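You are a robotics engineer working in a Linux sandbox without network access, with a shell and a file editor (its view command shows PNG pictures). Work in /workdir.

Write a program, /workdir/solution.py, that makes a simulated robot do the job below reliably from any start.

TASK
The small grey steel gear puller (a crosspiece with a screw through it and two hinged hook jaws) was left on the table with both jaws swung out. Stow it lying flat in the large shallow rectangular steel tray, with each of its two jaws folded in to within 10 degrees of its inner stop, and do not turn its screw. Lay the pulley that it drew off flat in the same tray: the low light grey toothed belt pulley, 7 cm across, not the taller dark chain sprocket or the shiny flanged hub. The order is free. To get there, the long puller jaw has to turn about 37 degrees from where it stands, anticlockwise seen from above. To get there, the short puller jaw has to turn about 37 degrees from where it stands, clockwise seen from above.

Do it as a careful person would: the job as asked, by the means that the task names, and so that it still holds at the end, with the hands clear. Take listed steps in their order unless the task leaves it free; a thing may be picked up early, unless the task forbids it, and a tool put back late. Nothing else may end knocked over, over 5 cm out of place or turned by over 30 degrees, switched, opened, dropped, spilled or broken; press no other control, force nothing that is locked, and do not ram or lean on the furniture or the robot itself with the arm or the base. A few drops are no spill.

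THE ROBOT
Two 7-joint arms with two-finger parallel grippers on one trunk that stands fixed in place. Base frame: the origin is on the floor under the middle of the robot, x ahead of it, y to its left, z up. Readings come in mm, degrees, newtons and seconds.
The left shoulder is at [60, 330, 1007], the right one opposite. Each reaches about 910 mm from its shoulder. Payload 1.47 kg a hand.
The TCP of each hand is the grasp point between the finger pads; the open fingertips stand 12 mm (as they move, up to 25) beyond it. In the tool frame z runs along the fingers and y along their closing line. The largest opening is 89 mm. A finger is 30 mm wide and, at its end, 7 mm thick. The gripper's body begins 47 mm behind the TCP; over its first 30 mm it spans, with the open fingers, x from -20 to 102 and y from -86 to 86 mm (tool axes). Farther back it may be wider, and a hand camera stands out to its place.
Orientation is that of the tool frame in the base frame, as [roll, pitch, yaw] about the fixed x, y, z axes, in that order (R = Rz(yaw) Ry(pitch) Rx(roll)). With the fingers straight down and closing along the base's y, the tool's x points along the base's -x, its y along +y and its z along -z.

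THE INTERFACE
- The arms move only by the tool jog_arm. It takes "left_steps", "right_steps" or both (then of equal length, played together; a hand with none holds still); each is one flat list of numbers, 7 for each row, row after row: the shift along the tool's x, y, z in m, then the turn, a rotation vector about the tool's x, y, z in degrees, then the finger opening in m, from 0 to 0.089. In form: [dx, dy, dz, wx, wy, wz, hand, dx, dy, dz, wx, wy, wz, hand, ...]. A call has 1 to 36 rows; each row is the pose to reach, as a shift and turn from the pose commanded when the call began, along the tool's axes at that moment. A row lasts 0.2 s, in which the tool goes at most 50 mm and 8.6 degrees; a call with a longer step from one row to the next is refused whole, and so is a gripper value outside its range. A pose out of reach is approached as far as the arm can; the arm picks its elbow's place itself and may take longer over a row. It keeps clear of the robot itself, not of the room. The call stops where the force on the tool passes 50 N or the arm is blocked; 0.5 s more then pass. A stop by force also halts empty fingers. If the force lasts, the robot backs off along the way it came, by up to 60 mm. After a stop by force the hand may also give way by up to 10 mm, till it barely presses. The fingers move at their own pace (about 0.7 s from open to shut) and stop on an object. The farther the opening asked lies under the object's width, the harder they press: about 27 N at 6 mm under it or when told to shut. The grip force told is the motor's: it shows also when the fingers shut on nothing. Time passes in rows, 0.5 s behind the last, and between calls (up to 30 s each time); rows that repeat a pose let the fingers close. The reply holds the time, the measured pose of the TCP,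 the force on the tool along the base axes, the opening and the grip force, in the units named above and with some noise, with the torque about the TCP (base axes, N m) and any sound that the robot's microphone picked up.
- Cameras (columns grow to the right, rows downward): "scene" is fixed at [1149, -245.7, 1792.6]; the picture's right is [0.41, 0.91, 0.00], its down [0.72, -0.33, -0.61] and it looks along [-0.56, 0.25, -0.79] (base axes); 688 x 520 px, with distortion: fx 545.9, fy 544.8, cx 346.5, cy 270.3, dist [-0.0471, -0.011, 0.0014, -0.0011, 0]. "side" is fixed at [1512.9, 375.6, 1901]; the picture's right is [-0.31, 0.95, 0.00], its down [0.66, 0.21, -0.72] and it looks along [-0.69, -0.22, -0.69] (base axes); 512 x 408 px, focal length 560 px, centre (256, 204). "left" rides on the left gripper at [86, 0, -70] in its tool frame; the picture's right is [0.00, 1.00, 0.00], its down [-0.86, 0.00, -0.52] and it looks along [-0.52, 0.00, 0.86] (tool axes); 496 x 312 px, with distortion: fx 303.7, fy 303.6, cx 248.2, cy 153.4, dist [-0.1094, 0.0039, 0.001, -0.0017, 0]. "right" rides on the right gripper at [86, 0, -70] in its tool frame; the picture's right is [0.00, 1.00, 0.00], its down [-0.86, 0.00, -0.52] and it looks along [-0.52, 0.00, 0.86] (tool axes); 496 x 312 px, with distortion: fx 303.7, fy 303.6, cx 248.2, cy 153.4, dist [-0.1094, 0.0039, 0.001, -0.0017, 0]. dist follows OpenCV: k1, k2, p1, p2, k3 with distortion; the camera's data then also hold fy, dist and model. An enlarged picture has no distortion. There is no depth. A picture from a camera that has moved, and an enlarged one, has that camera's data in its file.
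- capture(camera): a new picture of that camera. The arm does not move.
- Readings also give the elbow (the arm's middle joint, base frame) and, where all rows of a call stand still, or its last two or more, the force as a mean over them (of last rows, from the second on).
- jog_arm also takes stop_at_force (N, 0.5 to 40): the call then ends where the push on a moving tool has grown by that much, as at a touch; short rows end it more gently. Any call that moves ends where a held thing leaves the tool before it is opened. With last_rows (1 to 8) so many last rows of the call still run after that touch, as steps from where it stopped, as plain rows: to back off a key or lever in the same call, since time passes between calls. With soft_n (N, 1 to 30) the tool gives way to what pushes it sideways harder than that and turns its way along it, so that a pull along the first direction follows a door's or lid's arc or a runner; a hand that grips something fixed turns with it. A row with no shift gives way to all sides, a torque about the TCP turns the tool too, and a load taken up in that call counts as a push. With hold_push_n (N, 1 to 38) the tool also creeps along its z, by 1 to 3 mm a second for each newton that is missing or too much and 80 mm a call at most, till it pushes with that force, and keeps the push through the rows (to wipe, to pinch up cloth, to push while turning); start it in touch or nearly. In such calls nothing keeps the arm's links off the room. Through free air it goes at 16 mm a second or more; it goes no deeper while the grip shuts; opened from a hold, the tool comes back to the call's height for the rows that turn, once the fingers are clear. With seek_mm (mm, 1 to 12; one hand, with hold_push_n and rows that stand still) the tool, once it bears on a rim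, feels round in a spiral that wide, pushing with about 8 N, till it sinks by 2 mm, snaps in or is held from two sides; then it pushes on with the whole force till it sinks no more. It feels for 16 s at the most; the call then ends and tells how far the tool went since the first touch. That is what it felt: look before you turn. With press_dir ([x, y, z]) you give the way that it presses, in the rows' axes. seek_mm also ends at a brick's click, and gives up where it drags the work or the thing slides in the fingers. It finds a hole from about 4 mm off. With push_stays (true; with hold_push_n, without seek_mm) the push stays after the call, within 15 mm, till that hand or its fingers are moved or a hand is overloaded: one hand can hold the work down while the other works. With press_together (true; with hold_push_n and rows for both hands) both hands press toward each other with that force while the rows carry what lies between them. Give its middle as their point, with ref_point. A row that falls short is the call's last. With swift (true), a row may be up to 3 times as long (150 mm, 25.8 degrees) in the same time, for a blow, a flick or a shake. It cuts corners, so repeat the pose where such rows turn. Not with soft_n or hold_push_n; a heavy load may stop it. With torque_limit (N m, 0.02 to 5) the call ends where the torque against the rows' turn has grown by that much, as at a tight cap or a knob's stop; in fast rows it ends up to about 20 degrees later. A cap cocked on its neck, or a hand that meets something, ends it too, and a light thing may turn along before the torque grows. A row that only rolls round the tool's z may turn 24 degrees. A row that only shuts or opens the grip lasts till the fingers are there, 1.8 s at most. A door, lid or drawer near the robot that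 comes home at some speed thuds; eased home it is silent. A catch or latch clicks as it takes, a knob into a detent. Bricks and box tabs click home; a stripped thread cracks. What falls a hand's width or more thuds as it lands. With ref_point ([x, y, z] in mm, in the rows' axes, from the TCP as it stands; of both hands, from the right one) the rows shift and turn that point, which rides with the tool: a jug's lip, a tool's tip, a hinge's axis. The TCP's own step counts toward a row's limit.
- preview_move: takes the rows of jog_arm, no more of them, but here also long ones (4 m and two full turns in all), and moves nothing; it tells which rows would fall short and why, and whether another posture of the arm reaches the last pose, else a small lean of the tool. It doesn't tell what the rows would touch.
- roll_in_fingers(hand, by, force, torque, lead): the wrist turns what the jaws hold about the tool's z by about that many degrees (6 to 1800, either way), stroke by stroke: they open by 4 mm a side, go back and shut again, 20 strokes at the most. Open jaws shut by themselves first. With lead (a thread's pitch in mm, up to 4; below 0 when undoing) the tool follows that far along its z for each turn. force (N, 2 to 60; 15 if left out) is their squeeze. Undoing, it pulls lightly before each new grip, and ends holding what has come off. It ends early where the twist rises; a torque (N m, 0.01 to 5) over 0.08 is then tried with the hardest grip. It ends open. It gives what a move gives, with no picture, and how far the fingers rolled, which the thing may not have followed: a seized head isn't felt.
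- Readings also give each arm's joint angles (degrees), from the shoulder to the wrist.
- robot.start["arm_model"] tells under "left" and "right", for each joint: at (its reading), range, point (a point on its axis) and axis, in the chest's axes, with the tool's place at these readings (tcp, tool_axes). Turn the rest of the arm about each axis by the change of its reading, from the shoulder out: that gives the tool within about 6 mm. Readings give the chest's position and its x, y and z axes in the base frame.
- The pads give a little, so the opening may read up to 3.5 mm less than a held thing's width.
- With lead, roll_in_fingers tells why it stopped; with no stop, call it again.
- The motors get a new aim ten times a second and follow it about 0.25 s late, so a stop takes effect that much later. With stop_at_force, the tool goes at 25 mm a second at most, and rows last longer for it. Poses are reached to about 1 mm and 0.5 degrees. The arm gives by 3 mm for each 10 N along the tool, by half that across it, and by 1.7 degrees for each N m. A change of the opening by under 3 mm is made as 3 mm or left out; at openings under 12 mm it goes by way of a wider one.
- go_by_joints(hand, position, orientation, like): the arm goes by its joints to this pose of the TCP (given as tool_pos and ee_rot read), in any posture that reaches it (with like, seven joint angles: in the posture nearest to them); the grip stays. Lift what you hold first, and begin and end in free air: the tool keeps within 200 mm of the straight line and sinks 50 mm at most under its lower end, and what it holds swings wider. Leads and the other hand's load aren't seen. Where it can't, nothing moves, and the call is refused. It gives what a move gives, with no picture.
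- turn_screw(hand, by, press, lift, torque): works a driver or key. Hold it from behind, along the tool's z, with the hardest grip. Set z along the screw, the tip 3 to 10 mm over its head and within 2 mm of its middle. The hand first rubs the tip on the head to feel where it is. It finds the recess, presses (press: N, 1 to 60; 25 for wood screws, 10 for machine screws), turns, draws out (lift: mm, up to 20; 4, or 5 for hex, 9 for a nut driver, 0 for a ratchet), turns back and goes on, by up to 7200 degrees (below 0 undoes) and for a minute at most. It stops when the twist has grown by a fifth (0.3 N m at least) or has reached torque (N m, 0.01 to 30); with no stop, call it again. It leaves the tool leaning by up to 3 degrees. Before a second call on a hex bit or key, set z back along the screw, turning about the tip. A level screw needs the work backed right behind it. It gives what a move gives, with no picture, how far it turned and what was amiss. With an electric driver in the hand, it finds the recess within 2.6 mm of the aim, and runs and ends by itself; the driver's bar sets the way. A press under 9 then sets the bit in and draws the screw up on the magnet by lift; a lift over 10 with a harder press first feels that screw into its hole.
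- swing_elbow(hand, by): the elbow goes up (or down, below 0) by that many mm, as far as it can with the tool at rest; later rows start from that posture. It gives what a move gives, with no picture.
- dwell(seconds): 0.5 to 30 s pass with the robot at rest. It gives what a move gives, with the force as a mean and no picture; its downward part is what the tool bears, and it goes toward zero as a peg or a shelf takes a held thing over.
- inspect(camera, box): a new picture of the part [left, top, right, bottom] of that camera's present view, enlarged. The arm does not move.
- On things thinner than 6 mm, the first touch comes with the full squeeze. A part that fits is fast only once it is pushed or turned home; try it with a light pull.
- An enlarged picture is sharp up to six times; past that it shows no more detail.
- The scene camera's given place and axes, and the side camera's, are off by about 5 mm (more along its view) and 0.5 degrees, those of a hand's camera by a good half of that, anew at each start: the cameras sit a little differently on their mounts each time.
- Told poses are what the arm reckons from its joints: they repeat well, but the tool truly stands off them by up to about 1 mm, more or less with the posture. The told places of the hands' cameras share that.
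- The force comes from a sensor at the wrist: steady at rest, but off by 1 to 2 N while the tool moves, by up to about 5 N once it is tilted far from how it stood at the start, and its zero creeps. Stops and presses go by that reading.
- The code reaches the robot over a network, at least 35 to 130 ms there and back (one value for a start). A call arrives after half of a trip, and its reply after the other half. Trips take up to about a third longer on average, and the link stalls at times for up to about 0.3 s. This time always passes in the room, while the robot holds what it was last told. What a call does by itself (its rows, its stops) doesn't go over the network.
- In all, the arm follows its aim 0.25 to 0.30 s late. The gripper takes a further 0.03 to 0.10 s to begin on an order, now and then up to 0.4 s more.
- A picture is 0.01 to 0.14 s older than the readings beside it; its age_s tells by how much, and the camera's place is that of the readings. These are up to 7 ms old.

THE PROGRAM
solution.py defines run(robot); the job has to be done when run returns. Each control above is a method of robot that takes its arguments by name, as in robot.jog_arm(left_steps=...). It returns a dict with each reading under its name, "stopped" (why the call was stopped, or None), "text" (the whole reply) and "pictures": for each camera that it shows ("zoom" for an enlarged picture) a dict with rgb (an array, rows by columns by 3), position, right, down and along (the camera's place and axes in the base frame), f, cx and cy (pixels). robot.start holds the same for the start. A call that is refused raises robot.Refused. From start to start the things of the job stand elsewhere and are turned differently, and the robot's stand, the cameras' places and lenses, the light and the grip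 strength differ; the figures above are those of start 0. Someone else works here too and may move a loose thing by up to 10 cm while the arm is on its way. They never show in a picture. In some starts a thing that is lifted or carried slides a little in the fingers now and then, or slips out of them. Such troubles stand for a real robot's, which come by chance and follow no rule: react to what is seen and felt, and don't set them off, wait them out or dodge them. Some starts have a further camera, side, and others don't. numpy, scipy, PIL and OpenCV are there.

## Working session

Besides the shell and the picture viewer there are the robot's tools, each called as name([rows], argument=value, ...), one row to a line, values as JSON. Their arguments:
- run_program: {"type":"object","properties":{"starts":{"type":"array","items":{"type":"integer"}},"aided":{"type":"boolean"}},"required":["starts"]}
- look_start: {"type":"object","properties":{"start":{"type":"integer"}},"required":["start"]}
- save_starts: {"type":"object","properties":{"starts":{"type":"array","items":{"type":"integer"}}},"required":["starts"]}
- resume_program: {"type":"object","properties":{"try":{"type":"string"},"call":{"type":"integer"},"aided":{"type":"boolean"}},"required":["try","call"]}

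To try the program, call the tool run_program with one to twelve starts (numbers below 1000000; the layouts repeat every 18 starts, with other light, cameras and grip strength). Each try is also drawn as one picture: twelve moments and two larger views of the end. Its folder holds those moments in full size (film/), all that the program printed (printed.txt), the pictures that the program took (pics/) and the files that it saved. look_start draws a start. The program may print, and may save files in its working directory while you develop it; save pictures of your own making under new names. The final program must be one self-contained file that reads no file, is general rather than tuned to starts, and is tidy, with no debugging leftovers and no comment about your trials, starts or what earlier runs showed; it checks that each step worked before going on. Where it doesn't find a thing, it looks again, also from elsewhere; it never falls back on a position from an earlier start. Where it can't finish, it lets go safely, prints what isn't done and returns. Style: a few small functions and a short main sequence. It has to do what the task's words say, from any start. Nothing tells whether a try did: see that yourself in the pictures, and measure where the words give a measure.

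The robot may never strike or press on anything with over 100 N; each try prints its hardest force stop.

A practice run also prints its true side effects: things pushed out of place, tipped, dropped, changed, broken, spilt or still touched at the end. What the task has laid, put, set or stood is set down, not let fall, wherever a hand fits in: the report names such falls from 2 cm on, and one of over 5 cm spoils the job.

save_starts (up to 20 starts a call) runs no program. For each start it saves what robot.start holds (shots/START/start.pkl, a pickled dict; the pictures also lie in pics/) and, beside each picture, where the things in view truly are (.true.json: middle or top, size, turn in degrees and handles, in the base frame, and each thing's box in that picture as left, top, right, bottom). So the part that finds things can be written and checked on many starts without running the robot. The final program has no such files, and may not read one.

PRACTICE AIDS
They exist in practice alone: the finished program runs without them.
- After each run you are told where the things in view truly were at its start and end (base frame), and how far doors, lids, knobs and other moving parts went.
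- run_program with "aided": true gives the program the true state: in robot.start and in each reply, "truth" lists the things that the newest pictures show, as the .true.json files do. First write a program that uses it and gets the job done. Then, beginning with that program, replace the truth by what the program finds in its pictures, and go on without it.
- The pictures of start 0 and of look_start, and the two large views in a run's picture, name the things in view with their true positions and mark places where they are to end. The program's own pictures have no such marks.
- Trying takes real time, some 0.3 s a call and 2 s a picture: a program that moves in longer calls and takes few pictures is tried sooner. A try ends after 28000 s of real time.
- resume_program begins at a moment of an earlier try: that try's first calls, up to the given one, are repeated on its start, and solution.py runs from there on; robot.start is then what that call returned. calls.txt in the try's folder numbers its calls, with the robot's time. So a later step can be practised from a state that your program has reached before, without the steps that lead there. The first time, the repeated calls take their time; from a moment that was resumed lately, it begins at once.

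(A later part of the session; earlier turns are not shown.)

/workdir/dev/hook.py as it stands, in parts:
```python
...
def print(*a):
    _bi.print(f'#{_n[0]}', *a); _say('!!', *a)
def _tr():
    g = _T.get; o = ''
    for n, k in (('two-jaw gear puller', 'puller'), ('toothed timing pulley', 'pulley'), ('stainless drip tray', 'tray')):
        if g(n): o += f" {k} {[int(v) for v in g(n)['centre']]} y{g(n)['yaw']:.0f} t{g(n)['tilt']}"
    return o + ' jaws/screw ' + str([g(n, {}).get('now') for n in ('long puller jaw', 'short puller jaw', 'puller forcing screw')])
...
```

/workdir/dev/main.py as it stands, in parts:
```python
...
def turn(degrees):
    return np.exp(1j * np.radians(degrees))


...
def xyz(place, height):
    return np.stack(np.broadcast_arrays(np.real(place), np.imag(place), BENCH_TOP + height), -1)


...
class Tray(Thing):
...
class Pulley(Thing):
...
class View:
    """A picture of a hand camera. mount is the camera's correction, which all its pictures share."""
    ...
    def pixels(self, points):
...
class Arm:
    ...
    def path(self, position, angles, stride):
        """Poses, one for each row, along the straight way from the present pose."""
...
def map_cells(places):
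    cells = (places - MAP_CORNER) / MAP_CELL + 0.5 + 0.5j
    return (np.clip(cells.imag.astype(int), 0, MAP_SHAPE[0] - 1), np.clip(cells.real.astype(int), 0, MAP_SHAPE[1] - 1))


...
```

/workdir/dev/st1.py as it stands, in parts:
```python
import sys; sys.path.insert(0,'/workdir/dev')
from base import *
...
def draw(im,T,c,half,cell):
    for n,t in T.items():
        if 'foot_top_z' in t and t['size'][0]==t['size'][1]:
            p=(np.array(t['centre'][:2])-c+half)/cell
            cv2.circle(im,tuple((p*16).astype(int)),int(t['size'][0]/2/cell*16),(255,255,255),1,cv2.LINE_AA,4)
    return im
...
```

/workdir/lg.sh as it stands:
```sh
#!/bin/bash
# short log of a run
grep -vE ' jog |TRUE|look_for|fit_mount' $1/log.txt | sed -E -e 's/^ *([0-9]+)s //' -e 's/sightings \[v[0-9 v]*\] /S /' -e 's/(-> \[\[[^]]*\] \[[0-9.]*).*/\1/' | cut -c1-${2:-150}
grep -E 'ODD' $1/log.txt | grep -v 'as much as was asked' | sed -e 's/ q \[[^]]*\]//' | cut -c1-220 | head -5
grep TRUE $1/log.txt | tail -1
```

View /workdir/runs/008_start13/film.png

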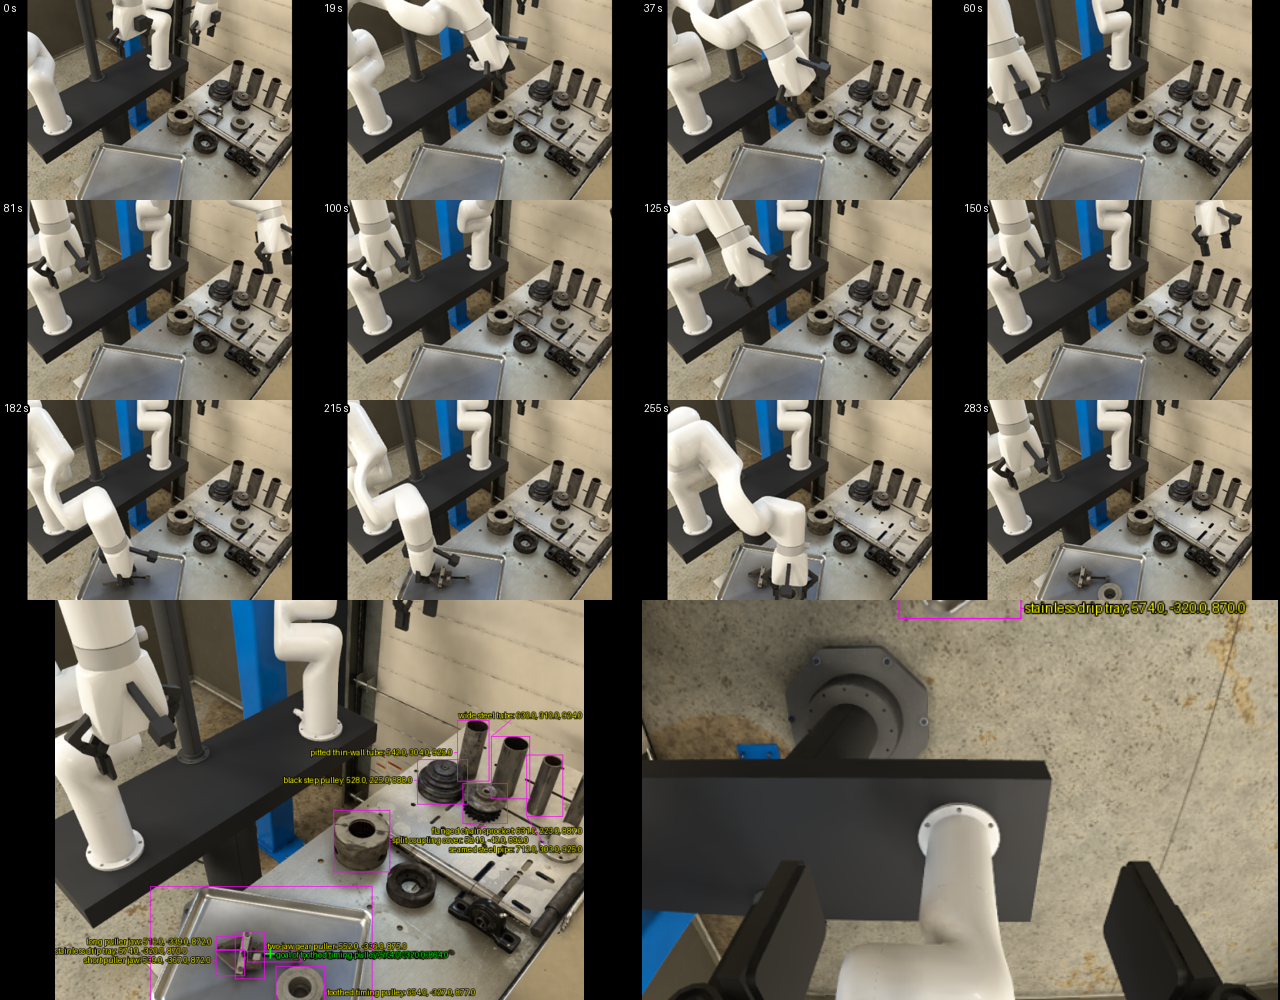

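```bash
cd /workdir && cat > dev/ld.py <<'EOF'
import pickle, numpy as np, cv2, sys
sys.path.insert(0,'/workdir/dev')
import main as M
from main import *
np.set_printoptions(precision=2, suppress=True, linewidth=200, legacy='1.25')
NAMES={'puller':'two-jaw gear puller','pulley':'toothed timing pulley','tray':'stainless drip tray'}
def load(run):
    d=pickle.load(open(f'/workdir/runs/{run}/views.pkl','rb'))
    vs=[]
    for x in d['views']:
        v=View.__new__(View); v.__dict__.update(x); vs.append(v)
    d['views']=vs
    return d
def truth(v,name):
    t=v.truth.get(NAMES[name])
    return (complex(*t['centre'][:2]), t['yaw'], t['foot_top_z'][0]-860, t['tilt']) if t else None
def show(v, overlays=(), scale=1):
    im=cv2.resize(v.picture['rgb'][:,:,::-1].copy(),None,fx=scale,fy=scale,interpolation=cv2.INTER_CUBIC)
    for outline,place,yaw,base,colr in overlays:
        px=(v.pixels(xyz(place+outline[:,0]*turn(yaw), base+outline[:,2].real))+0.5)*scale
        for p in px: cv2.circle(im,(int(p[0]),int(p[1])),0,colr,-1)
    cv2.putText(im,f'v{v.idx} #{v.call}',(3,14),0,0.5,(0,255,255),1)
    return im
def grid(ims,cols,out):
    h=max(i.shape[0] for i in ims); w=max(i.shape[1] for i in ims)
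    rows=-(-len(ims)//cols); G=np.zeros((rows*h,cols*w,3),np.uint8)
    for k,i in enumerate(ims):
        if i.ndim==2: i=cv2.cvtColor(i,cv2.COLOR_GRAY2BGR)
        G[k//cols*h:k//cols*h+i.shape[0],k%cols*w:k%cols*w+i.shape[1]]=i
    cv2.imwrite('/workdir/v/'+out,G)
def ortho(v,place,half,height=10,cell=0.5):
    s=np.arange(half,-half,-cell)
    P=place+s[:,None]+1j*s[None,:]
    px=v.pixels(xyz(P,height))
    im=cv2.remap(v.picture['rgb'][:,:,::-1].copy(),px,None,cv2.INTER_CUBIC)
    cv2.putText(im,f'v{v.idx} #{v.call}',(3,14),0,0.5,(0,255,255),1)
    return im
def hmap(h,x0=250,x1=1100,y0=-700,y1=750,scale=1):
    (r0,r1),(c0,c1)=map_cells(np.array([x0+1j*y0,x1+1j*y1]))
    a=h[r0:r1,c0:c1].T[::-1,::-1].astype(float)
    im=cv2.applyColorMap((np.sqrt(a/170)*255).clip(0,255).astype(np.uint8),cv2.COLORMAP_TURBO)
    return cv2.resize(im,None,fx=scale,fy=scale,interpolation=cv2.INTER_NEAREST)
EOF
cd dev && python3 - <<'EOF'
from ld import *
d=load('008_start7'); V=d['views']
ims=[show(v,[(Tray.outline,795.5+676j,45.8,0,(0,0,255)),(Tray.outline,801+279j,53,0,(0,255,0))]) for v in V if v.idx in (34,35)]
d=load('008_start13'); V=d['views']
ims+=[ortho(v,582+140j,78,8) for v in V if v.call in range(80,96)][:2]
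grid(ims,2,'a1.png')
print([ (v.idx,v.call) for v in V[26:38]])
EOF
```

```text
[(26, 71), (27, 76), (28, 78), (29, 83), (30, 85), (31, 87), (32, 89), (33, 94), (34, 102), (35, 109), (36, 111), (37, 114)]
```

View /workdir/v/a1.png

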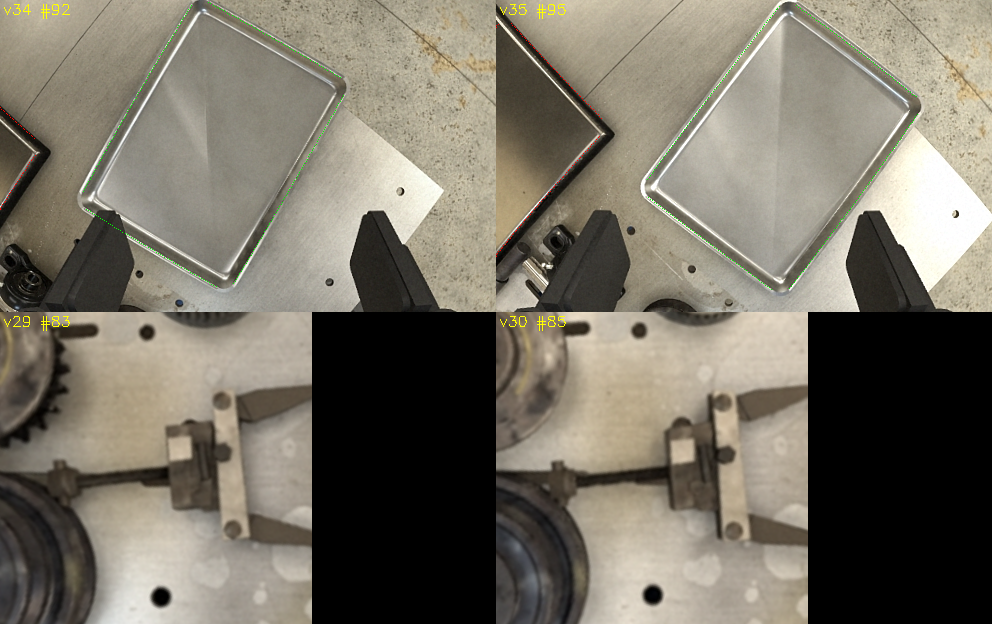

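```bash
cd /workdir && f() { awk -v a=$2 -v b=$3 '{n=substr($2,2)+0} n>=a && n<=b' runs/$1/log.txt | sed -E -e 's/^ *[0-9]+s //' -e 's/ q \[[^]]*\]//' -e 's/ t [0-9.]+ / /' -e 's/TRUE +puller.*pulley/TRUE pulley/' -e 's/ tray \[.*//' -e 's/([0-9]\.[0-9])0/\1/g' -e 's/  +/ /g' | cut -c1-190; }; f 008_start12 149 172 | grep -v '> '; echo; f 008_start17 152 200 | grep -v '> ' | grep -v 'w 88'
```

```text
#149 jog l 4 [531.4 118.9 1056.5] [-179.7 -31.1 -24.4] w 88.8 0.1 F [0.2 0.3 0.1]
#151 jog l 4 [531.4 119.7 1159.9] [179.8 -31.0 -24.2] w 88.8 0.2 F [0.5 0.7 0.1]
#152 jog l 9 [339.7 329.0 1159.9] [180.0 -0.1 0.2] w 88.8 0.0 F [0.4 0.4 0.4]
#153 jog r 13 [563.2 50.6 1158.5] [179.8 -22.1 68.0] w 88.8 0.0 F [0.5 -0.2 0.0]
#154 jog r 6 [562.4 51.0 975.9] [-180.0 -21.9 67.9] w 88.8 0.0 F [-0.1 -0.1 0.4]
#156 jog r 13 7 [563.7 51.0 925.8] [-180.0 -21.9 67.9] w 82.8 0.0 F [0.2 0.0 0.5]
#157 jog r 11 7 [563.5 51.0 884.9] [-179.8 -22.0 68.2] w 82.8 0.1 F [0.0 0.0 0.3]
#158 jog r 4 [563.5 51.0 885.0] [-179.8 -22.0 68.2] w 72.9 0.0 F [0.2 0.0 0.3]
#159 jog r 4 [563.5 50.8 885.0] [-179.8 -22.0 68.2] w 70.5 21.7 F [-0.6 -0.7 0.9]
#160 jog r 2 [564.4 51.1 897.6] [-179.9 -22.1 67.7] w 70.5 21.9 F [0.0 0.2 -3.8]
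#160 TRUE pulley [564, 52, 885] y89 t0
#161 jog r 5 [563.9 50.9 983.5] [180.0 -22.1 68.3] w 32.1 3.0 F [-0.1 0.0 -0.1] ODD ['stopped in row 5 (right hand): the held thing left the tool; the commanded pose is now the measured one'
#161 TRUE pulley [560, 53, 877] y87 t6
#161 !! Looking again: the pulley slipped out of the fingers
#162 jog r 6 [564.1 50.6 1136.1] [180.0 -22.1 68.0] w 0.0 16.1 F [0.2 0.0 0.2]
#162 TRUE pulley [554, 54, 873] y87 t0
#163 jog r 14 [716.0 -437.9 1135.8] [-180.0 -31.1 -9.3] w 88.8 0.0 F [-0.3 0.0 0.1]
#165 jog r 4 [725.0 -351.4 1135.9] [179.8 -30.8 -1.8] w 88.8 0.0 F [-0.3 0.0 0.2]
#167 jog r 3 [689.1 -406.8 1135.9] [179.9 -31.1 -7.1] w 88.8 0.0 F [0.1 0.1 0.0]
#168 jog r 4 [689.7 -406.2 1055.2] [179.9 -30.9 -6.6] w 88.8 0.0 F [-0.1 -0.2 0.0]
#170 jog r 4 [695.1 -321.1 1055.9] [-179.9 -31.3 0.5] w 88.8 0.1 F [0.0 0.0 0.0]
#172 jog r 4 [695.2 -321.5 1161.0] [-180.0 -30.8 0.8] w 88.8 0.0 F [0.1 0.0 0.2]

#160 jog l 13 7 [814.2 398.3 925.8] [-179.8 -21.7 -28.0] w 82.9 0.0 F [0.2 -0.2 -0.3]
#160 TRUE pulley [750, 446, 873] y-155 t0
#161 jog l 11 7 [813.8 399.3 885.3] [179.9 -21.9 -28.0] w 82.9 0.1 F [0.1 -0.2 -0.2]
#162 jog l 4 [813.8 399.3 885.4] [179.9 -21.9 -28.0] w 72.9 0.0 F [0.0 -0.3 -0.2]
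#163 jog l 4 [814.3 398.1 889.5] [179.7 -22.2 -28.0] w 0.0 22.8 F [-0.3 -1.6 5.4]
#164 jog l 4 [813.8 398.3 889.5] [179.5 -21.9 -27.9] w 82.4 0.0 F [0.5 -0.6 -0.5]
#164 !! Looking again: the fingers did not close on the pulley as they should
#165 jog l 10 [812.7 398.2 1156.2] [-169.3 -34.6 -33.3] w 82.4 0.0 F [0.0 -0.5 -0.2]
#189 jog l 13 7 [748.1 444.6 923.7] [179.9 -7.9 32.1] w 82.4 0.1 F [0.2 0.0 -0.1]
#190 jog l 11 7 [747.7 443.7 882.6] [179.9 -7.9 32.1] w 82.4 0.0 F [0.3 0.4 -0.2]
#191 jog l 4 [747.8 443.6 882.7] [179.9 -7.9 32.0] w 72.4 0.1 F [0.2 0.4 -0.2]
#192 jog l 4 [747.7 443.8 882.8] [180.0 -7.9 32.0] w 69.9 27.8 F [0.9 -0.1 -0.2]
#193 jog l 2 [747.4 443.7 894.4] [180.0 -7.9 32.1] w 69.9 27.2 F [0.3 0.2 -4.3]
#193 TRUE pulley [750, 446, 884] y-155 t0
#194 jog l 8 [747.1 444.2 1047.9] [179.0 -10.3 32.2] w 69.9 27.8 F [-0.1 0.2 -4.0]
#194 TRUE pulley [750, 447, 1038] y-155 t3
#195 jog l 18 [537.6 102.2 1046.1] [-179.7 -8.1 -70.2] w 23.5 3.5 F [0.2 -0.3 0.0] ODD ['heard: thud', 'stopped in row 18 (left hand): the held thing left the tool; the commanded pose is now
#195 TRUE pulley [544, 90, 874] y104 t1
#195 !! Looking again: the pulley slipped out of the fingers
#196 jog l 5 [537.4 101.8 1160.0] [179.9 -8.0 -70.1] w 0.0 22.1 F [-0.1 -0.2 -0.3]
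#196 TRUE pulley [545, 88, 873] y104 t0
```

```bash
cd /workdir
cd dev && python3 - <<'EOF'
from ld import *
import json,glob
seen={}
for f in glob.glob('../shots/0/**/*.true.json',recursive=True):
    J=json.load(open(f))
    for t in (J if isinstance(J,list) else J.get('things',[])): seen[t['name']]=t
for r in ('008_start12','007_start0'):
    d=load(r)
    for n,t in d['views'][-1].truth.items():
        if r=='007_start0': seen[n]=t
print([(n,[int(x) for x in t['centre'][:2]],[int(x) for x in t['size']]) for n,t in seen.items() if 'size' in t and 'centre' in t and not any(k in n for k in('tube','pipe','pull'))])
d=load('007_start0'); V=d['views']
ims=[]
for k in (43,46,31,54):
    v=V[k]; p,y,b,t=truth(v,'pulley')
    im=ortho(v,p,48,b+24,0.2)
    for outline in (Pulley.outline,):
        pts=p+outline[:,0]; h=b+outline[:,2].real
        c=v.place+(pts-v.place)*(v.height-b-24)/(v.height-h)
        for q in c: cv2.circle(im,(int((48-(q-p).imag)/0.2),int((48-(q-p).real)/0.2)),1,(0,0,255),-1)
    ims.append(im)
grid(ims,2,'a2.png')
EOF
```

```text
[('split coupling cover', [524, -40], [102, 102, 64]), ('flanged chain sprocket', [631, 224], [87, 87, 54]), ('dark v-belt sheave', [648, -46], [87, 87, 24]), ('polished stepped shaft', [673, 22], [344, 27, 27]), ('stainless drip tray', [604, -337], [220, 300, 20]), ('black pillow block bearing', [787, -27], [125, 32, 66]), ('corroded stub shaft', [861, 115], [28, 202, 28]), ('bright flanged hub', [798, 232], [77, 77, 53]), ('hitch pin clip', [920, 211], [67, 38, 5]), ('push-button air valve', [1004, 318], [89, 53, 28])]
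```

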